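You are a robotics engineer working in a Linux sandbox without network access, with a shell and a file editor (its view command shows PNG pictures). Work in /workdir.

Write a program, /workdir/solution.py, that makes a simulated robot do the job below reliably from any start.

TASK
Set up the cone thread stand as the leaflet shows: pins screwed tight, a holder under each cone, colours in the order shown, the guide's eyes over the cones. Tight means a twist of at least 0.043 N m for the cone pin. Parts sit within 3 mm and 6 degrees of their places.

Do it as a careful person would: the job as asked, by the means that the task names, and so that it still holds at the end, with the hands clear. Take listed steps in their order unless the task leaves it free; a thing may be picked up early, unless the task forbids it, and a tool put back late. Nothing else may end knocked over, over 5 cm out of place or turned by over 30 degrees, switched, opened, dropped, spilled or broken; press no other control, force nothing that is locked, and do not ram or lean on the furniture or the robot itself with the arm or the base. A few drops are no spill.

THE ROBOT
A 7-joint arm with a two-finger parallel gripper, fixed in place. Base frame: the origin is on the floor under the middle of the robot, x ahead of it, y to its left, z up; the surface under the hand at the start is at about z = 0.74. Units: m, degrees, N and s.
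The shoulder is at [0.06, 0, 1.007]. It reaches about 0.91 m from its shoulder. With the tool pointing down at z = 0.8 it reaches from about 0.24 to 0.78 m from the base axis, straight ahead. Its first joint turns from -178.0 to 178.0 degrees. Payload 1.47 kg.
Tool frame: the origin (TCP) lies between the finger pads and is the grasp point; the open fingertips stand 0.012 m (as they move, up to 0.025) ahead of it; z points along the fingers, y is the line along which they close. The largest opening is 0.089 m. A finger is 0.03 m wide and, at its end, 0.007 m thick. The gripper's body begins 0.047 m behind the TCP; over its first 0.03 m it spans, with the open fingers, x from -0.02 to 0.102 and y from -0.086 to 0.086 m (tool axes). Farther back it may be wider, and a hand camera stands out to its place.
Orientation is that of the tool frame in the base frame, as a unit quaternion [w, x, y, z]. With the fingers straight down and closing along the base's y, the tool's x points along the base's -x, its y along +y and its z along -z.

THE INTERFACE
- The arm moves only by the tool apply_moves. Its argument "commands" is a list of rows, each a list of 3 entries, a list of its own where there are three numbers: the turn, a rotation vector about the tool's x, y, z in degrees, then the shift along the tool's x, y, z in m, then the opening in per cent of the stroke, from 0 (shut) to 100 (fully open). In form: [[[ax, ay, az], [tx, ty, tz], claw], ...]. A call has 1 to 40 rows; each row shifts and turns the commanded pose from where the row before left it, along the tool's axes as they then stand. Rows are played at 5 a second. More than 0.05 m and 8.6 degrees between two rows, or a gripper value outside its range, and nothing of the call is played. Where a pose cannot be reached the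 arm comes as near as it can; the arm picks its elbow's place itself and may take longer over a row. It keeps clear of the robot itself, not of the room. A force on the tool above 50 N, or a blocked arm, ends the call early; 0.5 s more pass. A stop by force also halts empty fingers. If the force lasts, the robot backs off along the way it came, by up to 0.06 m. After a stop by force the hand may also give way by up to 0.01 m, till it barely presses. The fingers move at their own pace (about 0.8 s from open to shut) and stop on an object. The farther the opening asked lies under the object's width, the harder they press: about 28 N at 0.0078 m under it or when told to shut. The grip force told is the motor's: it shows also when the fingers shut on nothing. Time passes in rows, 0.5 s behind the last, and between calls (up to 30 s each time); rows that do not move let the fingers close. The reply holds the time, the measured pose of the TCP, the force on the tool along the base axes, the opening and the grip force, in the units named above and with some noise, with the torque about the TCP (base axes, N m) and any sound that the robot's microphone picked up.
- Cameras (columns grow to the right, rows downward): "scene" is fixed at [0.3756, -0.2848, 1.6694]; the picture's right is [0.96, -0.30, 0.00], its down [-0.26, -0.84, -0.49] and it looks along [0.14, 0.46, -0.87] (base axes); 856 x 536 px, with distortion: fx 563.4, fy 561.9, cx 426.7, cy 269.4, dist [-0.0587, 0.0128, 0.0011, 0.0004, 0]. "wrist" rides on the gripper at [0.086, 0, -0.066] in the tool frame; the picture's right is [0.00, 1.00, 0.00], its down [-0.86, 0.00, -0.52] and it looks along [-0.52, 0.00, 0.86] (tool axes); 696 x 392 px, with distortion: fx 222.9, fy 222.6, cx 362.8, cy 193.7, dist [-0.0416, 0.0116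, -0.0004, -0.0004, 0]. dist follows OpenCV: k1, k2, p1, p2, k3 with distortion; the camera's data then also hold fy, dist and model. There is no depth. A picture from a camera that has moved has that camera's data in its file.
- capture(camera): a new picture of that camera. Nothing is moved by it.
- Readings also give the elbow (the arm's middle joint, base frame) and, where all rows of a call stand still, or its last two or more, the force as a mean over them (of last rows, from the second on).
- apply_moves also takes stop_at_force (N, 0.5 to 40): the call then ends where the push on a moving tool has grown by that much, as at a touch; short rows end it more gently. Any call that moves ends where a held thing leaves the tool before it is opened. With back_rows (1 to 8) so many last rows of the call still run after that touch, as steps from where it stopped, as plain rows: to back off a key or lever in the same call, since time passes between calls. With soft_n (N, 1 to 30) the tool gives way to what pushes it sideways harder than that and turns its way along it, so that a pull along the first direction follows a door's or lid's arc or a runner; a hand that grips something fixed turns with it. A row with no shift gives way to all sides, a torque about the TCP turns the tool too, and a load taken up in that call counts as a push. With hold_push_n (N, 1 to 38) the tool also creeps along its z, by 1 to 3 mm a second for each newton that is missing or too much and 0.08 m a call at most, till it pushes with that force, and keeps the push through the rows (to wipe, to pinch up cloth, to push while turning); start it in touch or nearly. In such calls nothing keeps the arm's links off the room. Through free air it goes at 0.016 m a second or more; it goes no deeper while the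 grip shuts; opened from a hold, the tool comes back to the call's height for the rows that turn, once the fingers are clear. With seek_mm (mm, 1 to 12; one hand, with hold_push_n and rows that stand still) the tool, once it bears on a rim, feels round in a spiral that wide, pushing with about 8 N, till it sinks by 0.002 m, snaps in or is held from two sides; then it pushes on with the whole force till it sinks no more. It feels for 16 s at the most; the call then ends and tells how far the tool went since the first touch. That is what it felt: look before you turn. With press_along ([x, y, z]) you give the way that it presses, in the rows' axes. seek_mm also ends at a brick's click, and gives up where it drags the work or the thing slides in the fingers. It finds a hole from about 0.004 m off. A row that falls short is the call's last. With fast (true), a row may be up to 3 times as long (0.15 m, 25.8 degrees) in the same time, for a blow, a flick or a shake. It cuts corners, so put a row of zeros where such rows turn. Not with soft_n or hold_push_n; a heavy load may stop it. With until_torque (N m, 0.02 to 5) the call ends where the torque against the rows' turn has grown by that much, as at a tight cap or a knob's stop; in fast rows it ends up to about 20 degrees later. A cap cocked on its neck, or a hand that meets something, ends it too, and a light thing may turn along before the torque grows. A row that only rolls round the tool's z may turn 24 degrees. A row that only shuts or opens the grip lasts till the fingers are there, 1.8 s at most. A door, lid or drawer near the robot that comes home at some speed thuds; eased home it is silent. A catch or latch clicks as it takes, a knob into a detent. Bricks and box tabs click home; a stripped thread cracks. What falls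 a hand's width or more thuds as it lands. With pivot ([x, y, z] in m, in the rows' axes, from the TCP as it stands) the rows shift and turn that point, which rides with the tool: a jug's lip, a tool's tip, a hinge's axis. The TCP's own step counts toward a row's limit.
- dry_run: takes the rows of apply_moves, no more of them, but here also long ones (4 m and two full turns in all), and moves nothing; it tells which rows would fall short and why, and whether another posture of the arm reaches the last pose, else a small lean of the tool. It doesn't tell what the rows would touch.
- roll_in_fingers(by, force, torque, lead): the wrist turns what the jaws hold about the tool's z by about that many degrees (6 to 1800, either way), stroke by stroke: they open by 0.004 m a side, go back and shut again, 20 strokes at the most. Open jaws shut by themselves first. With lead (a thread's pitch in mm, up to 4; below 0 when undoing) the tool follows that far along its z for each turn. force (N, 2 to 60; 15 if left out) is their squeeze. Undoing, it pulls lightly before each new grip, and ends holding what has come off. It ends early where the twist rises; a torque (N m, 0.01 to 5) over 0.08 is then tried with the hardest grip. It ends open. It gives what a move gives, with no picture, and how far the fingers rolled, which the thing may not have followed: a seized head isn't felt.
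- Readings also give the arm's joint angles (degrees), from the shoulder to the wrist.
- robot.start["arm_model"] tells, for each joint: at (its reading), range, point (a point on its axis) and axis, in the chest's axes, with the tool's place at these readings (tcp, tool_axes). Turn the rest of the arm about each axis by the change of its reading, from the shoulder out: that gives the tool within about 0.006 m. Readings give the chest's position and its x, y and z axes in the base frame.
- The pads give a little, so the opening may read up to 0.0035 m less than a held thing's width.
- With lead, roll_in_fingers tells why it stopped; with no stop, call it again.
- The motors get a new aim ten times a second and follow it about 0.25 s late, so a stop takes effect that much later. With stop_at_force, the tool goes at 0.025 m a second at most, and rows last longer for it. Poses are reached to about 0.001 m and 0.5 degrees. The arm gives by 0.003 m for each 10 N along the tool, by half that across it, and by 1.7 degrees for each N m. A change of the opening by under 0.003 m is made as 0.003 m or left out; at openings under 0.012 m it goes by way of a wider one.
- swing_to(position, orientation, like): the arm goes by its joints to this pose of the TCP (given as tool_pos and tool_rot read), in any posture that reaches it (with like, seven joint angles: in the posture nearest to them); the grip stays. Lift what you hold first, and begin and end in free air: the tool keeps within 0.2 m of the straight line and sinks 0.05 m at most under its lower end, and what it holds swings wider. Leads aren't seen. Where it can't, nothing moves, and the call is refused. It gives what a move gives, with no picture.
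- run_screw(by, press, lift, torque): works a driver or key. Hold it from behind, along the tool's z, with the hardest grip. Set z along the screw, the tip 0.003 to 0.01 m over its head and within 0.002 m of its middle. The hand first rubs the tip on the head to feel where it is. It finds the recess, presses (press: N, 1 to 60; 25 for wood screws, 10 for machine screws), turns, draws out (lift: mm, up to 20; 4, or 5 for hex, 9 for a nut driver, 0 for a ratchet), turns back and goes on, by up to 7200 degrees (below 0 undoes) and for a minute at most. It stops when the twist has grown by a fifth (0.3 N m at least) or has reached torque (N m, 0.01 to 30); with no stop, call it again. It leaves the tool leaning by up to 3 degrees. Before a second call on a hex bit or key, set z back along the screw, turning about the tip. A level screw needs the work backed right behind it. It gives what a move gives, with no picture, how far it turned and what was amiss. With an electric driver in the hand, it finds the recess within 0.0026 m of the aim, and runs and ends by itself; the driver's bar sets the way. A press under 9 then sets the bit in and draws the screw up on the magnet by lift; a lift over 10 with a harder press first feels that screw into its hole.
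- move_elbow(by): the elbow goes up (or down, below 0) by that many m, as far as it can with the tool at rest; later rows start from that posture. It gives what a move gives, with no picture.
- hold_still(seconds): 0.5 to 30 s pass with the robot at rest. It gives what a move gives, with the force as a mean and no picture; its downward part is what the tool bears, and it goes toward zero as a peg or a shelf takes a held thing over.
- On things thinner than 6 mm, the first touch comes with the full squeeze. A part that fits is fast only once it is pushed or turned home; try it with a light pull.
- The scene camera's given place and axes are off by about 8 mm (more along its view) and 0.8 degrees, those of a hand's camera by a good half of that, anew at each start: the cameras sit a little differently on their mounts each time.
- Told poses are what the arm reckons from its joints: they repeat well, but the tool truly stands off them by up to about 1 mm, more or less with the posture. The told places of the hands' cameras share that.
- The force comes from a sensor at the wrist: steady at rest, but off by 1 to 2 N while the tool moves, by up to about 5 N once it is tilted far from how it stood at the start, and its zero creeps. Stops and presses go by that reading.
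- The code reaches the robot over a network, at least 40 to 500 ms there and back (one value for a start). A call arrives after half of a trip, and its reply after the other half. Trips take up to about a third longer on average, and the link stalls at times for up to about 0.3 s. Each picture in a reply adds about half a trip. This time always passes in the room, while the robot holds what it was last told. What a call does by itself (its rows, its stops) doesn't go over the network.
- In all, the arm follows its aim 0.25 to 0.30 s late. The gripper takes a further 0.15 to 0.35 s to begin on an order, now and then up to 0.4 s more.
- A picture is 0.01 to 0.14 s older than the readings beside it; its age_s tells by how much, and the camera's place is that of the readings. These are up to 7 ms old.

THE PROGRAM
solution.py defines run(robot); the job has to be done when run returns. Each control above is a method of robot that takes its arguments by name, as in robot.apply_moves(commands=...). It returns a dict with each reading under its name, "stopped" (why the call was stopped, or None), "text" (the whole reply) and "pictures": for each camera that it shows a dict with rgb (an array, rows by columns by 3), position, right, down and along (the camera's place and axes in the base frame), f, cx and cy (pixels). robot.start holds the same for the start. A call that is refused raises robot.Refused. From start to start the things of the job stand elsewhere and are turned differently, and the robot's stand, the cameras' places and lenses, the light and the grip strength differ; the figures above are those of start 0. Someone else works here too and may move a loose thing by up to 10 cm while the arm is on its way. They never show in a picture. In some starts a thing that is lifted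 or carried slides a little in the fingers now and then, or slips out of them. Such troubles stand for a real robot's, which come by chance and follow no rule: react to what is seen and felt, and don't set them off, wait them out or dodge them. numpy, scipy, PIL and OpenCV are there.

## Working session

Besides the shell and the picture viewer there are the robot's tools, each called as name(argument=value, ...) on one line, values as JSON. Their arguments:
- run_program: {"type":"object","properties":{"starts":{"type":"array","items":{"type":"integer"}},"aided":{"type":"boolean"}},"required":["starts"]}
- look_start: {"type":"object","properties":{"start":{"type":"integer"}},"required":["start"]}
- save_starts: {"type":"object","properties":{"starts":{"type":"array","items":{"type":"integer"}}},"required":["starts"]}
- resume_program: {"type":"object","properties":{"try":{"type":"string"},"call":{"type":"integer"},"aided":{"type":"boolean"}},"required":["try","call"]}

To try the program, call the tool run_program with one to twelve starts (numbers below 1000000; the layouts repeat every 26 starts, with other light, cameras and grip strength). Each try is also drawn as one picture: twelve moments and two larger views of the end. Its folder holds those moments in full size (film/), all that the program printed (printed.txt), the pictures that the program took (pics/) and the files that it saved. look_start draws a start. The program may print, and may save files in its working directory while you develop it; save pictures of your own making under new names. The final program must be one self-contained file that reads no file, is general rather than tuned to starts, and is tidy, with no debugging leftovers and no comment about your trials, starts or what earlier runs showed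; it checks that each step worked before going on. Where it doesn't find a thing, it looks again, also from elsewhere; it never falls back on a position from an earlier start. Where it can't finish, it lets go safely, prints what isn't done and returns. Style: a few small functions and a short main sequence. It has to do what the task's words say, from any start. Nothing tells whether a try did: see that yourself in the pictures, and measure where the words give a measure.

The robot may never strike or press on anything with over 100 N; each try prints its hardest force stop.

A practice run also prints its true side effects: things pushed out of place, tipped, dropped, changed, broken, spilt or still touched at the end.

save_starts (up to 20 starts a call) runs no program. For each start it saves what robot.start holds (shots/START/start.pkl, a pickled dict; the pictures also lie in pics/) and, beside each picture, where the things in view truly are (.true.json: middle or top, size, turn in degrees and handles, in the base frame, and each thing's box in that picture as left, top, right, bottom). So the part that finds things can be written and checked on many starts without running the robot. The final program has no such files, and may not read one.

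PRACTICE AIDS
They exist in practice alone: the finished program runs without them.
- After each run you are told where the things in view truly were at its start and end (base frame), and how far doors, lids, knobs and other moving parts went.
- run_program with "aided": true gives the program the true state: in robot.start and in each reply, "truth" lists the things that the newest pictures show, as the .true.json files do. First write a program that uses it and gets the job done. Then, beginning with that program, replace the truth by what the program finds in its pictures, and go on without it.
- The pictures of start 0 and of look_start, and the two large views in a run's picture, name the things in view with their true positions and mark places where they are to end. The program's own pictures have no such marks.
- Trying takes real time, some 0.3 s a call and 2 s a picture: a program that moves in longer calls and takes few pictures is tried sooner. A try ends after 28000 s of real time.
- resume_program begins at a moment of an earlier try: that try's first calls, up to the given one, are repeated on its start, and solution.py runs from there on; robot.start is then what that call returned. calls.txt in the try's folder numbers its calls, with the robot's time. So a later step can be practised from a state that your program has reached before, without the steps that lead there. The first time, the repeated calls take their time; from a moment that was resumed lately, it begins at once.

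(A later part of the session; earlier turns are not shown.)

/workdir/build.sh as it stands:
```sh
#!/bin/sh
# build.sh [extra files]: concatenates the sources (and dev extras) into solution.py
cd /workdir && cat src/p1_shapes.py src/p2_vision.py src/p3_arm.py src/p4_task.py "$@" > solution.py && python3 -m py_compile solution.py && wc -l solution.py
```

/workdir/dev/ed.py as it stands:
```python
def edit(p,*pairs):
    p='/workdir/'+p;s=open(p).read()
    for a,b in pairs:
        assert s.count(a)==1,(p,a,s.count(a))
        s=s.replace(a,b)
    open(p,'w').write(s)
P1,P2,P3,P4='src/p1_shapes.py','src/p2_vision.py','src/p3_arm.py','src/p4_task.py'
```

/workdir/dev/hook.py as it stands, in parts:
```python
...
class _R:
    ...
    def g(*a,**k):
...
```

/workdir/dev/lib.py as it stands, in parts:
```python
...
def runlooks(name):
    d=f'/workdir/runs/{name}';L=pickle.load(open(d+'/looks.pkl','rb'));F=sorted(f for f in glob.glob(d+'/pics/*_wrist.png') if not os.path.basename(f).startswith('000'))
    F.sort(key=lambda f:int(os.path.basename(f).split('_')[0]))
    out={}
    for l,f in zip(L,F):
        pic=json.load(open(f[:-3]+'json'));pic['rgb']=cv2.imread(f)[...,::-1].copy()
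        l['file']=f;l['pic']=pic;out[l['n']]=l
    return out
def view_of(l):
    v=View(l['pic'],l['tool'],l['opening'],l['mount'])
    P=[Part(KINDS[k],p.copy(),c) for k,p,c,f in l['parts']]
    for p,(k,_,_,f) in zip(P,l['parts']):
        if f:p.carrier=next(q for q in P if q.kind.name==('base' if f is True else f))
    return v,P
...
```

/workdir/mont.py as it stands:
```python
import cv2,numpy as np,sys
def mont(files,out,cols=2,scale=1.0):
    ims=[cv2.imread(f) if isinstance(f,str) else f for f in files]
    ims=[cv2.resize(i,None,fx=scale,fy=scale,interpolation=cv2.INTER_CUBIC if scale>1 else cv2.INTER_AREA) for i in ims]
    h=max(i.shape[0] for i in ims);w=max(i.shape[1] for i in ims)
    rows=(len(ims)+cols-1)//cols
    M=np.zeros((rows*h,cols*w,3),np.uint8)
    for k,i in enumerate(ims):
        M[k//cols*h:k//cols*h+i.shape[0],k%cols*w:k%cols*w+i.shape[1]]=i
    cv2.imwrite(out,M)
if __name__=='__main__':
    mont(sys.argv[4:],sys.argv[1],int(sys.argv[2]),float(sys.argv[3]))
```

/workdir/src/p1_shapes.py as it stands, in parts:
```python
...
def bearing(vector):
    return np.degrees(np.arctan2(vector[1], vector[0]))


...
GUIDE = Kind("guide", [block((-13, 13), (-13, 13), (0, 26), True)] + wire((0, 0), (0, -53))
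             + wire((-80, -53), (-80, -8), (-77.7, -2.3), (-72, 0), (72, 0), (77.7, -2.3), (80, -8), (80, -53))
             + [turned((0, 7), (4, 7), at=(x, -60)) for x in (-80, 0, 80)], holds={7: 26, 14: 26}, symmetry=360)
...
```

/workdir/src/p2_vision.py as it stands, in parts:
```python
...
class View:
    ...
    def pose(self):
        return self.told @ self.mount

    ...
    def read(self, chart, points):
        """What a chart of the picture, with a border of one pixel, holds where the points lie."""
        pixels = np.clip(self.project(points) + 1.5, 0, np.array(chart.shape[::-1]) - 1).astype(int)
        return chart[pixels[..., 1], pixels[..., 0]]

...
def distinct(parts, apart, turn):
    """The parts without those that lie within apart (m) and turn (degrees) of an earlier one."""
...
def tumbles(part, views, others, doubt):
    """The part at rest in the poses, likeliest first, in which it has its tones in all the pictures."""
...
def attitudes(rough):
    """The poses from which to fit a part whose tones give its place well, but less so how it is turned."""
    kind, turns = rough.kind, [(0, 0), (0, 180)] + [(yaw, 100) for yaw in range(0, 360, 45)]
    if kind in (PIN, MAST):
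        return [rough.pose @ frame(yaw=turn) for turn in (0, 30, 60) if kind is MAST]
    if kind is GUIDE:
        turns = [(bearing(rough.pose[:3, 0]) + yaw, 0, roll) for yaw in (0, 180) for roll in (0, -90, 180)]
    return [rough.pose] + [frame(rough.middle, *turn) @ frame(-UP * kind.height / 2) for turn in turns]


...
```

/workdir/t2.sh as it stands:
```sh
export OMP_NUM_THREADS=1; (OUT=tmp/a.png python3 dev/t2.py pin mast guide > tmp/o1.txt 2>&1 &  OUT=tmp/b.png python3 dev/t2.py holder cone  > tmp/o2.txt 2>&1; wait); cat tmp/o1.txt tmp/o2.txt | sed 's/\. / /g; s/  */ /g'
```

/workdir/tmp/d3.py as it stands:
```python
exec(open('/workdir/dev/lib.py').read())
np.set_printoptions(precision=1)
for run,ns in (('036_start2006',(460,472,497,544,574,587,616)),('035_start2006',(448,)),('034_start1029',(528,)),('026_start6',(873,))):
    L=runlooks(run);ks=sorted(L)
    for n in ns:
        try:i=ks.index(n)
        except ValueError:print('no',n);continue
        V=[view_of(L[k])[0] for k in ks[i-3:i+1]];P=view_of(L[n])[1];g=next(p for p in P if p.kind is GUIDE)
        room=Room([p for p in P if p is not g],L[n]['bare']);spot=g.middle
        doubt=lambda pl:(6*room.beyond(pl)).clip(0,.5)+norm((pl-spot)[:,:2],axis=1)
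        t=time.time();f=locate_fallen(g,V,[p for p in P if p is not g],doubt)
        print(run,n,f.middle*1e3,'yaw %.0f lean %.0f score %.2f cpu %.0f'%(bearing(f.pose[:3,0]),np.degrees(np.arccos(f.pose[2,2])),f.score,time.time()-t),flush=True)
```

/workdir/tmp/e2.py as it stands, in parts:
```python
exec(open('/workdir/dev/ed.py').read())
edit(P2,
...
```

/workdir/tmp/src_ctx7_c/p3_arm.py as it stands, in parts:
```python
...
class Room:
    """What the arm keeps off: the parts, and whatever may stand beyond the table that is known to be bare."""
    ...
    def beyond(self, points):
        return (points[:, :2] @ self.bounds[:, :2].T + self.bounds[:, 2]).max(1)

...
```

```bash
cd /workdir && sed -i 's/    out={}\n    for l,f in zip(L,F)/XX/' dev/lib.py && python3 - <<'E'
s=open('/workdir/dev/lib.py').read()
s=s.replace("for l,f in zip(L,F):","for l,f in zip(L,F[max(0,len(F)-len(L)):]):")
open('/workdir/dev/lib.py','w').write(s)
E
OMP_NUM_THREADS=1 python3 tmp/d3.py
```

```text
036_start2006 460 [630.9 489.2 753.1] yaw -8 lean 90 score 0.76 cpu 7
036_start2006 472 [631.1 489.3 753.1] yaw -8 lean 90 score 0.74 cpu 6
036_start2006 497 [631.2 489.3 753.1] yaw -8 lean 90 score 0.74 cpu 3
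036_start2006 544 [630.9 489.1 753. ] yaw -8 lean 90 score 0.73 cpu 6
036_start2006 574 [638.6  77.3 759.9] yaw -30 lean 6 score 0.19 cpu 7
036_start2006 587 [644.3  87.2 753.1] yaw -30 lean 90 score 0.72 cpu 6
036_start2006 616 [673.3   7.5 753.6] yaw -60 lean 0 score 0.68 cpu 7
035_start2006 448 [630.9 489.2 753.1] yaw -8 lean 90 score 0.75 cpu 7
034_start1029 528 [526.8 368.5 754.5] yaw -134 lean 0 score 0.69 cpu 7
026_start6 873 [194.6 492.1 753.1] yaw 37 lean 90 score 0.63 cpu 7
```

```bash
cd /workdir && cat > tmp/d4.py <<'E'
exec(open('/workdir/dev/lib.py').read())
np.set_printoptions(precision=1)
L=runlooks('036_start2006');ks=sorted(L)
for n in (574,587,460):
        i=ks.index(n)
        V=[view_of(L[k])[0] for k in ks[i-3:i+1]];P=view_of(L[n])[1];g=next(p for p in P if p.kind is GUIDE)
        room=Room([p for p in P if p is not g],L[n]['bare']);spot=g.middle
        doubt=lambda pl:(6*room.beyond(pl)).clip(0,.5)+norm((pl-spot)[:,:2],axis=1)
        R=tumbles(g,V,[p for p in P if p is not g],doubt)
        for f in distinct(R,.02,20)[:5]:print(n,f.middle*1e3,'yaw %.0f lean %.0f score %.2f'%(bearing(f.pose[:3,0]),np.degrees(np.arccos(f.pose[2,2])),f.score),flush=True)
E
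OMP_NUM_THREADS=1 python3 tmp/d4.py; sed -n 264,273p src/p2_vision.py
```

```text
574 [642.9  89.  754.1] yaw 48 lean 4 score 0.91
574 [644.1  83.6 755.7] yaw -126 lean 166 score 0.90
574 [644.4  84.3 755.8] yaw -112 lean 3 score 0.90
574 [643.9  85.1 754.9] yaw 69 lean 167 score 0.89
574 [644.8  85.6 762.2] yaw 68 lean 159 score 0.86
587 [641.9  86.4 753.4] yaw -33 lean 93 score 0.92
587 [640.8  88.3 756.2] yaw -111 lean 10 score 0.87
587 [643.6  84.4 758. ] yaw -129 lean 158 score 0.86
587 [640.5  87.  754.6] yaw 71 lean 165 score 0.84
587 [648.1  81.7 761.8] yaw 49 lean 6 score 0.84
460 [629.9 495.2 755. ] yaw 174 lean 116 score 1.06
460 [632.  489.9 755.1] yaw -116 lean 177 score 1.00
460 [632.6 492.  757.4] yaw -165 lean 147 score 0.99
460 [637.1 481.3 755.2] yaw -10 lean 98 score 0.95
460 [627.9 490.2 768.2] yaw 67 lean 15 score 0.92


def distinct(parts, apart, turn):
    """The parts without those that lie within apart (m) and turn (degrees) of an earlier one."""
    kept = []
    for part in parts:
        near = [other for other in kept if norm(part.middle - other.middle) <= apart]
        if not any(close(part.pose, other.pose, 1, turn) or not part.kind.square for other in near):
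            kept.append(part)
    return kept
```

```bash
cd /workdir && cat > tmp/e3.py <<'E'
exec(open('/workdir/dev/ed.py').read())
edit(P2,
('''        turns = [(bearing(rough.pose[:3, 0]) + yaw, 0, roll) for yaw in (0, 180) for roll in (0, -90, 180)]
''','''        turns = product(bearing(rough.pose[:3, 0]) + np.arange(0, 360, 90), [0], (0, -90, 180))
'''))
E
python3 tmp/e3.py; OMP_NUM_THREADS=1 python3 tmp/d3.py; ./t2.sh | grep -i "guide\|16\.\|miss" | head -30
```

```text
036_start2006 460 [630.9 489.2 753.1] yaw -8 lean 90 score 0.76 cpu 11
036_start2006 472 [631.1 489.3 753.1] yaw -8 lean 90 score 0.74 cpu 10
036_start2006 497 [631.2 489.3 753.1] yaw -8 lean 90 score 0.74 cpu 3
036_start2006 544 [630.9 489.1 753. ] yaw -8 lean 90 score 0.73 cpu 11
036_start2006 574 [644.2  87.  753.1] yaw -30 lean 91 score 0.73 cpu 12
036_start2006 587 [644.3  87.2 753.1] yaw -30 lean 90 score 0.73 cpu 11
036_start2006 616 [673.3   7.5 753.6] yaw -60 lean 0 score 0.68 cpu 12
035_start2006 448 [630.9 489.2 753.1] yaw -8 lean 90 score 0.75 cpu 11
034_start1029 528 [526.8 368.5 754.5] yaw -134 lean 0 score 0.69 cpu 12
026_start6 873 [194.6 492.1 753.1] yaw 37 lean 90 score 0.63 cpu 11bash: ./t2.sh: Permission denied
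```

```bash
cd /workdir && sh t2.sh | cut -c1-150 | head -50; echo "DROPS=('guide',)
import os as _os
SEED=int.from_bytes(_os.urandom(3),'big')" > tmp/drops.py; ./build.sh dev/hook.py tmp/drops.py dev/e_drop.py; cp -r src tmp/src_ctx8_a
```

```text
ok 11.5 guide 90 fallen | 0.69 [ 1 1 -0.] 90 y-56 16s
ok 12.0 guide 8 standing | 0.77 [ 0 -0 0.] 8 y91 18s
ok 14.4 guide 17 fallen | 0.68 [-1 0 -1.] 17 y100 17s
ok 16.4 guide 0 standing | 0.69 [ 1 -2 -0.] 0 y0 15s
ok 17.4 guide 7 fallen | 0.63 [0 0 1.] 7 y99 16s
ok 8.3 guide 0 standing | 0.68 [ 0 1 -0.] 0 y0 15s
ok 11.0 mast 99 fallen | 0.60 [-0 2 2.] 100 y36 2s
ok 12.3 mast 0 fallen | 0.70 [-0 -1 0.] 180 y125 1s
ok 14.3 mast 90 fallen | 0.87 [-1 -0 0.] 90 y2 2s
ok 16.6 mast 90 fallen | 0.80 [-0 -3 -0.] 90 y-89 2s
ok 17.1 mast 90 fallen | 0.75 [-1 0 0.] 90 y-163 2s
ok 8.4 mast 0 fallen | 0.75 [-0 -0 2.] 180 y-97 2s
ok 11.2 pin 90 fallen | 0.46 [-1 1 0.] 90 y19 1s
ok 12.1 pin 90 fallen | 0.73 [-1 0 0.] 90 y164 1s
ok 14.1 pin 90 fallen | 0.65 [-1 -0 0.] 90 y37 1s
ok 16.0 pin 90 fallen | 0.54 [2 1 0.] 90 y-124 1s
ok 16.3 pin 90 fallen | 0.63 [-1 -1 0.] 90 y-166 1s
ok 17.2 pin 90 fallen | 0.73 [0 0 0.] 90 y10 1s
ok 8.1 pin 90 fallen | 0.61 [-2 1 0.] 90 y-98 1s
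ok 11.3 cone 0 standing | 0.93 [-1 1 -0.] 0 y0 1s
ok 11.4 cone 95 fallen | 0.68 [-1 -0 1.] 97 y-115 3s
ok 12.4 cone 95 fallen | 0.68 [ 0 -0 1.] 94 y7 4s
BAD 16.1 cone 95 fallen | -0.00 [-130 332 28.] 0 y0 2s
BAD 16.2 cone 0 fallen | 0.77 [ 38 55 -26.] 97 y3 6s
ok 17.0 cone 95 fallen | 0.63 [-1 1 1.] 94 y162 3s
ok 8.2 cone 0 fallen | 0.93 [-0 -1 2.] 0 y0 5s
ok 12.2 holder 0 standing | 1.68 [-0 -0 0.] 0 y0 1s
ok 14.0 holder 106 fallen | 0.49 [-1 -1 1.] 106 y66 4s
ok 14.5 holder 108 fallen | 0.63 [-1 -1 -5.] 106 y-14 5s
ok 16.5 holder 0 standing | 2.17 [-0 -2 0.] 0 y0 1s
ok 17.3 holder 27 fallen | 0.74 [ 0 -0 -0.] 27 y-51 3s
ok 8.0 holder 0 fallen | 0.87 [-0 -0 2.] 0 y0 3s
1639 solution.py
```

run_program(starts=[2003,2007,2009,2010,2012,2014,2016,2018,2021,2023,2025,1043])

```text
start 2003: the program ran to its end; ended at 1018 s after 476 calls; force stops 0; side effects: none; picture: runs/037_start2003/film.png
truly, at the start (base frame, m): cone stand base middle [0.659, 0.291, 0.764], turned 168.0 degrees; cone holder middle [0.402, 0.085, 0.757], turned 83.0 degrees; thread cone middle [0.721, 0.113, 0.79], turned 102.0 degrees; cone holder middle [0.601, 0.109, 0.757], turned 14.0 degrees; thread cone middle [0.406, -0.037, 0.79], turned 106.0 degrees; cone holder middle [0.512, 0.155, 0.757], turned 79.0 degrees; thread cone middle [0.657, -0.039, 0.79], turned -173.0 degrees; square mast middle [0.65, 0.475, 0.834], turned -90.0 degrees; thread guide middle [0.427, 0.453, 0.753], turned -100.0 degrees; cone pin middle [0.51, 0.475, 0.784], turned -90.0 degrees; cone pin middle [0.555, 0.475, 0.784], turned -90.0 degrees; cone pin middle [0.6, 0.475, 0.784], turned -90.0 degrees
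truly, at the end (base frame, m): cone stand base middle [0.658, 0.289, 0.764], turned 167.0 degrees; cone holder middle [0.585, 0.325, 0.775], turned 69.0 degrees; thread cone middle [0.742, 0.291, 0.812], turned 104.0 degrees; cone holder middle [0.741, 0.29, 0.775], turned -27.0 degrees; thread cone middle [0.663, 0.309, 0.812], turned 108.0 degrees; cone holder middle [0.663, 0.308, 0.775], turned 113.0 degrees; thread cone middle [0.586, 0.326, 0.812], turned -170.0 degrees; square mast middle [0.649, 0.249, 0.848], turned -103.0 degrees; thread guide middle [0.633, 0.411, 0.753], turned -176.0 degrees; cone pin middle [0.663, 0.308, 0.79], turned -103.0 degrees; cone pin middle [0.585, 0.325, 0.79], turned -126.0 degrees; cone stand leaflet middle [0.924, 0.322, 0.873], turned -90.0 degrees
Trying again, as the guide slipped out.
Trying again, as there is no way to take the guide.
Trying again, as there is no way to take the guide.
Trying again, as there is no way to take the guide.
Trying again, as there is no way to take the guide.
Trying again, as there is no way to take the guide.
Stopped, as the guide couldn't be fitted. Not fitted: guide.
cpu 100 troubles [(463, 'the guide slipped out'), (463, 'search guide'), (475, 'there is no way to take the guide'), (475, 'there is no way to take the guide'), (475, 'there is no way to take the guide'), (475, 'there is no way to take the guide'), (475, 'there is no way to take the guide'), (475, "the guide couldn't be fitted")]

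start 2007: the program ran to its end; ended at 1053 s after 497 calls; force stops 0; side effects: none; picture: runs/037_start2007/film.png
truly, at the start (base frame, m): cone stand base middle [0.611, 0.219, 0.764], turned 84.0 degrees; cone holder middle [0.546, -0.01, 0.757], turned 46.0 degrees; thread cone middle [0.747, 0.339, 0.79], turned -84.0 degrees; cone holder middle [0.444, -0.004, 0.757], turned 152.0 degrees; thread cone middle [0.64, 0.043, 0.79], turned -87.0 degrees; cone holder middle [0.76, -0.102, 0.757], turned -80.0 degrees; thread cone middle [0.483, 0.106, 0.79], turned 157.0 degrees; square mast middle [0.65, 0.425, 0.834], turned -90.0 degrees; thread guide middle [0.599, 0.557, 0.753], turned -115.0 degrees; cone pin middle [0.51, 0.425, 0.784], turned -90.0 degrees; cone pin middle [0.555, 0.425, 0.784], turned -90.0 degrees; cone pin middle [0.6, 0.425, 0.784], turned -90.0 degrees
truly, at the end (base frame, m): cone stand base middle [0.611, 0.219, 0.764], turned 84.0 degrees; cone holder middle [0.621, 0.137, 0.775], turned 102.0 degrees; thread cone middle [0.622, 0.138, 0.812], turned -104.0 degrees; cone holder middle [0.63, 0.217, 0.775], turned 144.0 degrees; thread cone middle [0.631, 0.219, 0.812], turned 10.0 degrees; cone holder middle [0.639, 0.296, 0.775], turned -31.0 degrees; thread cone middle [0.64, 0.297, 0.812], turned 165.0 degrees; square mast middle [0.57, 0.223, 0.848], turned -96.0 degrees; thread guide middle [0.596, 0.22, 0.931], turned 84.0 degrees; cone pin middle [0.621, 0.137, 0.79], turned -93.0 degrees; cone pin middle [0.63, 0.217, 0.79], turned -66.0 degrees; cone pin middle [0.638, 0.296, 0.79], turned -78.0 degrees; cone stand leaflet middle [0.923, 0.275, 0.873], turned -92.0 degrees
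truly, parts that move: pink mailer right inner wall turns from 90 (shut) to 0 (open) degrees: 0 at the start, 0 to 0 on the way, 0 at the end
Trying again, as the guide slipped out.
cpu 134 troubles [(437, 'the guide slipped out'), (437, 'search guide'), (464, 'search guide')]

start 2009: the program ran to its end; ended at 1023 s after 466 calls; force stops 0; side effects: none; picture: runs/037_start2009/film.png
truly, at the start (base frame, m): cone stand base middle [0.547, 0.238, 0.764], turned -86.0 degrees; cone holder middle [0.507, 0.0, 0.757], turned 125.0 degrees; thread cone middle [0.434, 0.087, 0.79], turned 88.0 degrees; cone holder middle [0.677, 0.132, 0.757], turned 140.0 degrees; thread cone middle [0.661, -0.056, 0.79], turned 146.0 degrees; cone holder middle [0.365, -0.052, 0.757], turned 178.0 degrees; thread cone middle [0.392, 0.323, 0.79], turned 122.0 degrees; square mast middle [0.6, 0.425, 0.834], turned -90.0 degrees; thread guide middle [0.415, 0.503, 0.753], turned 2.0 degrees; cone pin middle [0.46, 0.425, 0.784], turned -90.0 degrees; cone pin middle [0.505, 0.425, 0.784], turned -90.0 degrees; cone pin middle [0.55, 0.425, 0.784], turned -90.0 degrees; cone stand leaflet middle [0.851, 0.168, 0.873], turned -85.0 degrees
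truly, at the end (base frame, m): cone stand base middle [0.547, 0.238, 0.764], turned -86.0 degrees; cone holder middle [0.535, 0.157, 0.775], turned 159.0 degrees; thread cone middle [0.525, 0.317, 0.812], turned 77.0 degrees; cone holder middle [0.523, 0.317, 0.775], turned -155.0 degrees; thread cone middle [0.529, 0.239, 0.812], turned -136.0 degrees; cone holder middle [0.529, 0.237, 0.775], turned -134.0 degrees; thread cone middle [0.535, 0.159, 0.812], turned 141.0 degrees; square mast middle [0.588, 0.241, 0.848], turned -86.0 degrees; thread guide middle [0.438, 0.386, 0.753], turned -90.0 degrees
truly, parts that move: pink mailer right inner wall turns from 90 (shut) to 0 (open) degrees: 0 at the start, 0 to 0 on the way, 0 at the end
Trying again, as the guide slipped out.
Trying again, as there is no way to take the guide.
Trying again, as there is no way to take the guide.
Trying again, as there is no way to take the guide.
Trying again, as there is no way to take the guide.
Trying again, as there is no way to take the guide.
Stopped, as the guide couldn't be fitted. Not fitted: guide.
cpu 109 troubles [(453, 'the guide slipped out'), (453, 'search guide'), (465, 'there is no way to take the guide'), (465, 'there is no way to take the guide'), (465, 'there is no way to take the guide'), (465, 'there is no way to take the guide'), (465, 'there is no way to take the guide'), (465, "the guide couldn't be fitted")]

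start 2010: the program ran to its end; ended at 1561 s after 645 calls; force stops 0; side effects: none; picture: runs/037_start2010/film.png
truly, at the start (base frame, m): cone stand base middle [0.562, 0.254, 0.764], turned -147.0 degrees; cone holder middle [0.559, 0.056, 0.757], turned 145.0 degrees; thread cone middle [0.695, -0.015, 0.79], turned -105.0 degrees; cone holder middle [0.459, 0.047, 0.757], turned 118.0 degrees; thread cone middle [0.389, 0.472, 0.79], turned 132.0 degrees; cone holder middle [0.356, 0.162, 0.757], turned 92.0 degrees; thread cone middle [0.675, 0.078, 0.79], turned -102.0 degrees; square mast middle [0.6, 0.475, 0.834], turned -90.0 degrees; thread guide middle [0.649, 0.622, 0.753], turned -165.0 degrees; cone pin middle [0.46, 0.475, 0.784], turned -90.0 degrees; cone pin middle [0.505, 0.475, 0.784], turned -90.0 degrees; cone pin middle [0.55, 0.475, 0.784], turned -90.0 degrees; plain roller middle [0.51, -0.11, 0.758], turned -90.0 degrees; leader roller middle [0.518, -0.166, 0.758], turned -90.0 degrees; leader roller middle [0.518, -0.222, 0.758], turned -90.0 degrees
truly, at the end (base frame, m): cone stand base middle [0.562, 0.255, 0.764], turned -147.0 degrees; cone holder middle [0.484, 0.228, 0.775], turned 114.0 degrees; thread cone middle [0.619, 0.313, 0.812], turned -27.0 degrees; cone holder middle [0.619, 0.314, 0.775], turned 147.0 degrees; thread cone middle [0.553, 0.272, 0.812], turned 105.0 degrees; cone holder middle [0.552, 0.271, 0.775], turned 65.0 degrees; thread cone middle [0.486, 0.228, 0.812], turned -98.0 degrees; square mast middle [0.584, 0.22, 0.848], turned -58.0 degrees; thread guide middle [0.569, 0.242, 0.93], turned -147.0 degrees; cone stand leaflet middle [0.879, 0.325, 0.873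], turned -89.0 degrees
truly, parts that move: pink mailer right inner wall turns from 90 (shut) to 0 (open) degrees: 0 at the start, 0 to 0 on the way, 0 at the end
Trying again, as the guide slipped out.
Trying again, as the fingers didn't get round the guide.
Trying again, as the fingers didn't get round the guide.
Trying again, as the fingers didn't get round the guide.
Trying again, as the fingers didn't get round the guide.
cpu 318 troubles [(469, 'the guide slipped out'), (469, 'search guide'), (489, "the fingers didn't get round the guide"), (489, 'search guide'), (509, "the fingers didn't get round the guide"), (509, 'search guide'), (529, "the fingers didn't get round the guide"), (529, 'search guide'), (548, "the fingers didn't get round the guide"), (548, 'search guide'), (576, 'search guide'), (604, 'search guide')]

start 2012: the program ran to its end; ended at 996 s after 471 calls; force stops 0; side effects: none; picture: runs/037_start2012/film.png
truly, at the start (base frame, m): cone stand base middle [0.521, 0.313, 0.764], turned -97.0 degrees; cone holder middle [0.667, 0.064, 0.757], turned -153.0 degrees; thread cone middle [0.675, 0.384, 0.79], turned 78.0 degrees; cone holder middle [0.662, 0.285, 0.757], turned -83.0 degrees; thread cone middle [0.434, 0.119, 0.79], turned -102.0 degrees; cone holder middle [0.493, 0.03, 0.757], turned -6.0 degrees; thread cone middle [0.394, 0.313, 0.79], turned -84.0 degrees; square mast middle [0.6, 0.475, 0.834], turned -90.0 degrees; thread guide middle [0.544, 0.62, 0.753], turned -16.0 degrees; cone pin middle [0.46, 0.475, 0.784], turned -90.0 degrees; cone pin middle [0.505, 0.475, 0.784], turned -90.0 degrees; cone pin middle [0.55, 0.475, 0.784], turned -90.0 degrees; plain roller middle [0.51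, -0.11, 0.758], turned -90.0 degrees; leader roller middle [0.518, -0.166, 0.758], turned -90.0 degrees; leader roller middle [0.518, -0.222, 0.758], turned -90.0 degrees
truly, at the end (base frame, m): cone stand base middle [0.521, 0.313, 0.764], turned -97.0 degrees; cone holder middle [0.512, 0.395, 0.775], turned -85.0 degrees; thread cone middle [0.512, 0.397, 0.812], turned 100.0 degrees; cone holder middle [0.493, 0.236, 0.775], turned -29.0 degrees; thread cone middle [0.503, 0.318, 0.812], turned -50.0 degrees; cone holder middle [0.502, 0.316, 0.775], turned 31.0 degrees; thread cone middle [0.494, 0.237, 0.812], turned -91.0 degrees; square mast middle [0.562, 0.308, 0.848], turned -97.0 degrees; thread guide middle [0.703, 0.393, 0.753], turned -44.0 degrees; cone pin middle [0.512, 0.395, 0.79], turned -22.0 degrees; cone pin middle [0.502, 0.315, 0.79], turned -83.0 degrees; cone stand leaflet middle [0.879, 0.273, 0.873], turned -91.0 degrees
truly, parts that move: pink mailer right inner wall turns from 90 (shut) to 0 (open) degrees: 0 at the start, 0 to 0 on the way, 0 at the end
Trying again, as the guide slipped out.
Trying again, as there is no way to take the guide.
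Trying again, as there is no way to take the guide.
Trying again, as there is no way to take the guide.
Trying again, as there is no way to take the guide.
Trying again, as there is no way to take the guide.
Stopped, as the guide couldn't be fitted. Not fitted: guide.
cpu 113 troubles [(359, 'search holder'), (458, 'the guide slipped out'), (458, 'search guide'), (470, 'there is no way to take the guide'), (470, 'there is no way to take the guide'), (470, 'there is no way to take the guide'), (470, 'there is no way to take the guide'), (470, 'there is no way to take the guide'), (470, "the guide couldn't be fitted")]

start 2014: the program ran to its end; ended at 1134 s after 491 calls; force stops 0; side effects: none; picture: runs/037_start2014/film.png
truly, at the start (base frame, m): cone stand base middle [0.486, 0.235, 0.764], turned 166.0 degrees; cone holder middle [0.526, -0.038, 0.757], turned -148.0 degrees; thread cone middle [0.703, 0.391, 0.79], turned 30.0 degrees; cone holder middle [0.695, 0.15, 0.757], turned -146.0 degrees; thread cone middle [0.417, 0.084, 0.79], turned 93.0 degrees; cone holder middle [0.674, 0.04, 0.757], turned 118.0 degrees; thread cone middle [0.565, 0.08, 0.79], turned -29.0 degrees; square mast middle [0.6, 0.475, 0.834], turned -90.0 degrees; thread guide middle [0.525, 0.609, 0.753], turned 73.0 degrees; cone pin middle [0.46, 0.475, 0.784], turned -90.0 degrees; cone pin middle [0.505, 0.475, 0.784], turned -90.0 degrees; cone pin middle [0.55, 0.475, 0.784], turned -90.0 degrees
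truly, at the end (base frame, m): cone stand base middle [0.486, 0.235, 0.764], turned 166.0 degrees; cone holder middle [0.568, 0.234, 0.775], turned -147.0 degrees; thread cone middle [0.567, 0.235, 0.812], turned 16.0 degrees; cone holder middle [0.491, 0.253, 0.775], turned -161.0 degrees; thread cone middle [0.491, 0.254, 0.812], turned 94.0 degrees; cone holder middle [0.413, 0.272, 0.775], turned 119.0 degrees; thread cone middle [0.414, 0.273, 0.812], turned -44.0 degrees; square mast middle [0.476, 0.195, 0.848], turned -104.0 degrees; thread guide middle [0.482, 0.221, 0.931], turned 166.0 degrees; cone pin middle [0.568, 0.234, 0.79], turned -74.0 degrees; cone pin middle [0.413, 0.272, 0.79], turned -134.0 degrees; plain roller middle [0.51, -0.11, 0.758], turned -90.0 degrees
truly, parts that move: pink mailer right inner wall turns from 90 (shut) to 0 (open) degrees: 0 at the start, 0 to 0 on the way, 0 at the end
Trying again, as the guide isn't where it was.
Trying again, as the guide slipped out.
cpu 123 troubles [(431, "the guide isn't where it was"), (431, 'search guide'), (459, 'the guide slipped out'), (459, 'search guide')]

start 2016: the program ran to its end; ended at 1033 s after 497 calls; force stops 0; side effects: none; picture: runs/037_start2016/film.png
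truly, at the start (base frame, m): cone stand base middle [0.579, 0.304, 0.764], turned 162.0 degrees; cone holder middle [0.396, -0.272, 0.757], turned 120.0 degrees; thread cone middle [0.564, -0.106, 0.79], turned -61.0 degrees; cone holder middle [0.638, -0.333, 0.757], turned 4.0 degrees; thread cone middle [0.431, -0.09, 0.79], turned 37.0 degrees; cone holder middle [0.64, -0.013, 0.757], turned -145.0 degrees; thread cone middle [0.476, 0.033, 0.79], turned -44.0 degrees; square mast middle [0.6, 0.175, 0.834], turned -90.0 degrees; thread guide middle [0.364, 0.079, 0.753], turned -91.0 degrees; cone pin middle [0.46, 0.175, 0.784], turned -90.0 degrees; cone pin middle [0.505, 0.175, 0.784], turned -90.0 degrees; cone pin middle [0.55, 0.175, 0.784], turned -90.0 degrees; binding pack middle [0.42, 0.485, 0.748], turned -6.0 degrees; address label middle [0.623, 0.48, 0.815], turned -90.0 degrees; label feeder middle [0.661, 0.48, 0.777], turned -90.0 degrees
truly, at the end (base frame, m): cone stand base middle [0.579, 0.305, 0.764], turned 162.0 degrees; cone holder middle [0.585, 0.323, 0.775], turned -152.0 degrees; thread cone middle [0.662, 0.299, 0.812], turned -19.0 degrees; cone holder middle [0.661, 0.298, 0.775], turned 62.0 degrees; thread cone middle [0.586, 0.324, 0.812], turned 49.0 degrees; cone holder middle [0.509, 0.347, 0.775], turned -102.0 degrees; thread cone middle [0.509, 0.347, 0.812], turned -48.0 degrees; square mast middle [0.566, 0.266, 0.848], turned -18.0 degrees; thread guide middle [0.574, 0.291, 0.93], turned 162.0 degrees; cone pin middle [0.661, 0.298, 0.79], turned -78.0 degrees; address label middle [0.623, 0.48, 0.815], turned -90.0 degrees; label feeder middle [0.661, 0.48, 0.777], turned -90.0 degrees; binding pack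 middle [0.42, 0.485, 0.748], turned -6.0 degrees
truly, parts that move: pink mailer right front ear turns from 90 (shut) to 0 (open) degrees: -0 at the start, -0 to -0 on the way, -0 at the end; pink mailer right inner wall turns from 90 (shut) to 0 (open) degrees: 0 at the start, 0 to 0 on the way, 0 at the end; pink mailer right wall top turns from 90 (shut) to 0 (open) degrees: 0 at the start, 0 to 0 on the way, 0 at the end
Trying again, as the guide slipped out.
cpu 151 troubles [(440, 'the guide slipped out'), (440, 'search guide'), (467, 'search guide')]

start 2018: the program ran to its end; ended at 1026 s after 492 calls; force stops 0; side effects: none; picture: runs/037_start2018/film.png
truly, at the start (base frame, m): cone stand base middle [0.57, 0.219, 0.764], turned 101.0 degrees; cone holder middle [0.389, 0.346, 0.757], turned -1.0 degrees; thread cone middle [0.473, -0.004, 0.79], turned 139.0 degrees; cone holder middle [0.399, 0.222, 0.757], turned -159.0 degrees; thread cone middle [0.375, 0.054, 0.79], turned 158.0 degrees; cone holder middle [0.622, 0.032, 0.757], turned 144.0 degrees; thread cone middle [0.712, 0.195, 0.79], turned 47.0 degrees; square mast middle [0.6, 0.475, 0.834], turned -90.0 degrees; thread guide middle [0.451, 0.603, 0.753], turned 120.0 degrees; cone pin middle [0.46, 0.475, 0.784], turned -90.0 degrees; cone pin middle [0.505, 0.475, 0.784], turned -90.0 degrees; cone pin middle [0.55, 0.475, 0.784], turned -90.0 degrees; leader roller middle [0.518, -0.166, 0.758], turned -90.0 degrees; plain roller middle [0.51, -0.11, 0.758], turned -90.0 degrees; leader roller middle [0.518, -0.222, 0.758], turned -90.0 degrees; plain roller middle [0.51, -0.278, 0.758], turned -90.0 degrees
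truly, at the end (base frame, m): cone stand base middle [0.571, 0.219, 0.764], turned 101.0 degrees; cone holder middle [0.606, 0.144, 0.775], turned -63.0 degrees; thread cone middle [0.606, 0.145, 0.812], turned 150.0 degrees; cone holder middle [0.59, 0.223, 0.775], turned -146.0 degrees; thread cone middle [0.59, 0.224, 0.812], turned -146.0 degrees; cone holder middle [0.574, 0.302, 0.775], turned 172.0 degrees; thread cone middle [0.574, 0.303, 0.812], turned 103.0 degrees; square mast middle [0.531, 0.211, 0.848], turned -79.0 degrees; thread guide middle [0.557, 0.217, 0.931], turned 101.0 degrees; cone pin middle [0.605, 0.144, 0.79], turned -93.0 degrees; cone pin middle [0.59, 0.223, 0.79], turned -109.0 degrees; cone pin middle [0.574, 0.301, 0.79], turned -131.0 degrees; cone stand leaflet middle [0.88, 0.336, 0.873], turned -90.0 degrees; plain roller middle [0.51, -0.11, 0.758], turned -90.0 degrees
truly, parts that move: pink mailer right inner wall turns from 90 (shut) to 0 (open) degrees: 0 at the start, 0 to 0 on the way, 0 at the end
Trying again, as the guide slipped out.
cpu 113 troubles [(357, 'search holder'), (458, 'the guide slipped out'), (458, 'search guide')]

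start 2021: the program ran to its end; ended at 1034 s after 510 calls; force stops 0; side effects: none; picture: runs/037_start2021/film.png
truly, at the start (base frame, m): cone stand base middle [0.634, 0.176, 0.764], turned -103.0 degrees; cone holder middle [0.527, -0.108, 0.757], turned 146.0 degrees; thread cone middle [0.478, 0.129, 0.79], turned 41.0 degrees; cone holder middle [0.398, 0.129, 0.757], turned 92.0 degrees; thread cone middle [0.765, 0.059, 0.79], turned -93.0 degrees; cone holder middle [0.488, 0.007, 0.757], turned 113.0 degrees; thread cone middle [0.651, -0.021, 0.79], turned -146.0 degrees; square mast middle [0.65, 0.375, 0.834], turned -90.0 degrees; thread guide middle [0.539, 0.507, 0.753], turned 167.0 degrees; cone pin middle [0.51, 0.375, 0.784], turned -90.0 degrees; cone pin middle [0.555, 0.375, 0.784], turned -90.0 degrees; cone pin middle [0.6, 0.375, 0.784], turned -90.0 degrees
truly, at the end (base frame, m): cone stand base middle [0.634, 0.176, 0.764], turned -103.0 degrees; cone holder middle [0.633, 0.258, 0.775], turned 163.0 degrees; thread cone middle [0.634, 0.258, 0.812], turned 58.0 degrees; cone holder middle [0.598, 0.102, 0.775], turned -174.0 degrees; thread cone middle [0.616, 0.18, 0.812], turned -31.0 degrees; cone holder middle [0.615, 0.18, 0.775], turned 161.0 degrees; thread cone middle [0.598, 0.102, 0.812], turned -100.0 degrees; square mast middle [0.674, 0.167, 0.848], turned -103.0 degrees; thread guide middle [0.648, 0.173, 0.931], turned -103.0 degrees; cone stand leaflet middle [0.918, 0.278, 0.873], turned -91.0 degrees
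truly, parts that move: pink mailer right inner wall turns from 90 (shut) to 0 (open) degrees: 0 at the start, 0 to 0 on the way, 0 at the end
Trying again, as the guide slipped out.
cpu 134 troubles [(450, 'the guide slipped out'), (450, 'search guide'), (477, 'search guide')]

start 2023: the program ran to its end; ended at 1167 s after 596 calls; force stops 0; side effects: none; picture: runs/037_start2023/film.png
truly, at the start (base frame, m): cone stand base middle [0.628, 0.31, 0.764], turned 5.0 degrees; cone holder middle [0.433, 0.271, 0.757], turned 7.0 degrees; thread cone middle [0.683, 0.048, 0.79], turned -98.0 degrees; cone holder middle [0.558, -0.018, 0.757], turned 167.0 degrees; thread cone middle [0.489, 0.177, 0.79], turned -20.0 degrees; cone holder middle [0.688, 0.182, 0.757], turned -166.0 degrees; thread cone middle [0.47, 0.013, 0.79], turned 106.0 degrees; square mast middle [0.65, 0.475, 0.834], turned -90.0 degrees; thread guide middle [0.663, 0.607, 0.753], turned 179.0 degrees; cone pin middle [0.51, 0.475, 0.784], turned -90.0 degrees; cone pin middle [0.555, 0.475, 0.784], turned -90.0 degrees; cone pin middle [0.6, 0.475, 0.784], turned -90.0 degrees
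truly, at the end (base frame, m): cone stand base middle [0.628, 0.31, 0.764], turned 5.0 degrees; cone holder middle [0.433, 0.271, 0.757], turned 7.0 degrees; thread cone middle [0.683, 0.048, 0.79], turned -98.0 degrees; cone holder middle [0.558, -0.018, 0.757], turned 167.0 degrees; thread cone middle [0.489, 0.177, 0.79], turned -20.0 degrees; cone holder middle [0.688, 0.182, 0.757], turned -166.0 degrees; thread cone middle [0.47, 0.013, 0.79], turned 106.0 degrees; square mast middle [0.65, 0.475, 0.834], turned -90.0 degrees; thread guide middle [0.663, 0.607, 0.753], turned 179.0 degrees; cone pin middle [0.55, 0.284, 0.79], turned -63.0 degrees; cone pin middle [0.626, 0.32, 0.782], turned 128.0 degrees; cone pin middle [0.6, 0.475, 0.784], turned -90.0 degrees; plain roller middle [0.56, -0.11, 0.758], turned -90.0 degrees; leader roller middle [0.568, -0.166, 0.758], turned -90.0 degrees; leader roller middle [0.568, -0.222, 0.758], turned -90.0 degrees; plain roller middle [0.56, -0.278, 0.758], turned -90.0 degrees
truly, parts that move: pink mailer right inner wall turns from 90 (shut) to 0 (open) degrees: 0 at the start, 0 to 0 on the way, 0 at the end
Trying again, as the fingers missed the pin.
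Trying again, as the fingers missed the pin.
Trying again, as the pin wasn't found.
Trying again, as the pin wasn't found.
Trying again, as the pin wasn't found.
Trying again, as the pin wasn't found.
Trying again, as the pin wasn't found.
Stopped, as the pin couldn't be fitted. Not fitted: pin, pin, holder, holder, holder, cream cone, purple cone, orange cone, mast, guide.
cpu 272 troubles [(146, 'the fingers missed the pin'), (146, 'search pin'), (189, 'the fingers missed the pin'), (189, 'search pin'), (272, "the pin wasn't found"), (272, 'search pin'), (356, "the pin wasn't found"), (356, 'search pin'), (440, "the pin wasn't found"), (440, 'search pin'), (512, "the pin wasn't found"), (512, 'search pin'), (595, "the pin wasn't found"), (595, "the pin couldn't be fitted")]

start 2025: the program ran to its end; ended at 949 s after 470 calls; force stops 0; side effects: none; picture: runs/037_start2025/film.png
truly, at the start (base frame, m): cone stand base middle [0.547, 0.227, 0.764], turned -88.0 degrees; cone holder middle [0.605, 0.047, 0.757], turned 139.0 degrees; thread cone middle [0.678, 0.257, 0.79], turned -16.0 degrees; cone holder middle [0.486, -0.081, 0.757], turned 17.0 degrees; thread cone middle [0.401, 0.129, 0.79], turned 62.0 degrees; cone holder middle [0.754, -0.065, 0.757], turned -123.0 degrees; thread cone middle [0.351, 0.301, 0.79], turned 164.0 degrees; square mast middle [0.6, 0.425, 0.834], turned -90.0 degrees; thread guide middle [0.425, 0.538, 0.753], turned -92.0 degrees; cone pin middle [0.46, 0.425, 0.784], turned -90.0 degrees; cone pin middle [0.505, 0.425, 0.784], turned -90.0 degrees; cone pin middle [0.55, 0.425, 0.784], turned -90.0 degrees
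truly, at the end (base frame, m): cone stand base middle [0.548, 0.227, 0.764], turned -88.0 degrees; cone holder middle [0.529, 0.227, 0.775], turned -128.0 degrees; thread cone middle [0.527, 0.307, 0.812], turned -30.0 degrees; cone holder middle [0.526, 0.307, 0.775], turned 66.0 degrees; thread cone middle [0.529, 0.227, 0.812], turned 122.0 degrees; cone holder middle [0.532, 0.147, 0.775], turned -61.0 degrees; thread cone middle [0.533, 0.147, 0.812], turned -179.0 degrees; square mast middle [0.589, 0.229, 0.848], turned -88.0 degrees; thread guide middle [0.562, 0.228, 0.931], turned -87.0 degrees; cone stand leaflet middle [0.857, 0.215, 0.873], turned -94.0 degrees
truly, parts that move: pink mailer right inner wall turns from 90 (shut) to 0 (open) degrees: 0 at the start, 0 to 0 on the way, 0 at the end; pink mailer right back ear turns from 90 (shut) to 0 (open) degrees: 0 at the start, 0 to 0 on the way, 0 at the end
Trying again, as the guide slipped out.
cpu 106 troubles [(436, 'the guide slipped out'), (436, 'search guide')]

start 1043: the program ran to its end; ended at 1148 s after 489 calls; force stops 0; side effects: none; picture: runs/037_start1043/film.png
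truly, at the start (base frame, m): cone stand base middle [0.572, 0.304, 0.764], turned -93.0 degrees; cone holder middle [0.541, 0.099, 0.757], turned 13.0 degrees; thread cone middle [0.721, 0.287, 0.79], turned 11.0 degrees; cone holder middle [0.426, 0.152, 0.757], turned -119.0 degrees; thread cone middle [0.426, 0.363, 0.79], turned 50.0 degrees; cone holder middle [0.718, 0.026, 0.757], turned -129.0 degrees; thread cone middle [0.565, 0.013, 0.79], turned -71.0 degrees; square mast middle [0.65, 0.475, 0.834], turned -90.0 degrees; thread guide middle [0.62, 0.652, 0.753], turned 176.0 degrees; cone pin middle [0.51, 0.475, 0.784], turned -90.0 degrees; cone pin middle [0.555, 0.475, 0.784], turned -90.0 degrees; cone pin middle [0.6, 0.475, 0.784], turned -90.0 degrees
truly, at the end (base frame, m): cone stand base middle [0.573, 0.304, 0.764], turned -93.0 degrees; cone holder middle [0.549, 0.226, 0.775], turned 67.0 degrees; thread cone middle [0.558, 0.387, 0.812], turned 23.0 degrees; cone holder middle [0.554, 0.306, 0.775], turned -83.0 degrees; thread cone middle [0.554, 0.307, 0.812], turned 46.0 degrees; cone holder middle [0.558, 0.386, 0.775], turned -88.0 degrees; thread cone middle [0.549, 0.227, 0.812], turned 1.0 degrees; thread guide middle [0.587, 0.304, 0.93], turned -94.0 degrees; cone pin middle [0.549, 0.225, 0.79], turned -77.0 degrees; cone stand leaflet middle [0.89, 0.363, 0.873], turned -95.0 degrees
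truly, parts that move: pink mailer right inner wall turns from 90 (shut) to 0 (open) degrees: 0 at the start, 0 to 0 on the way, 0 at the end
Trying again, as the guide slipped out.
cpu 103 troubles [(445, 'the guide slipped out'), (445, 'search guide')]
```

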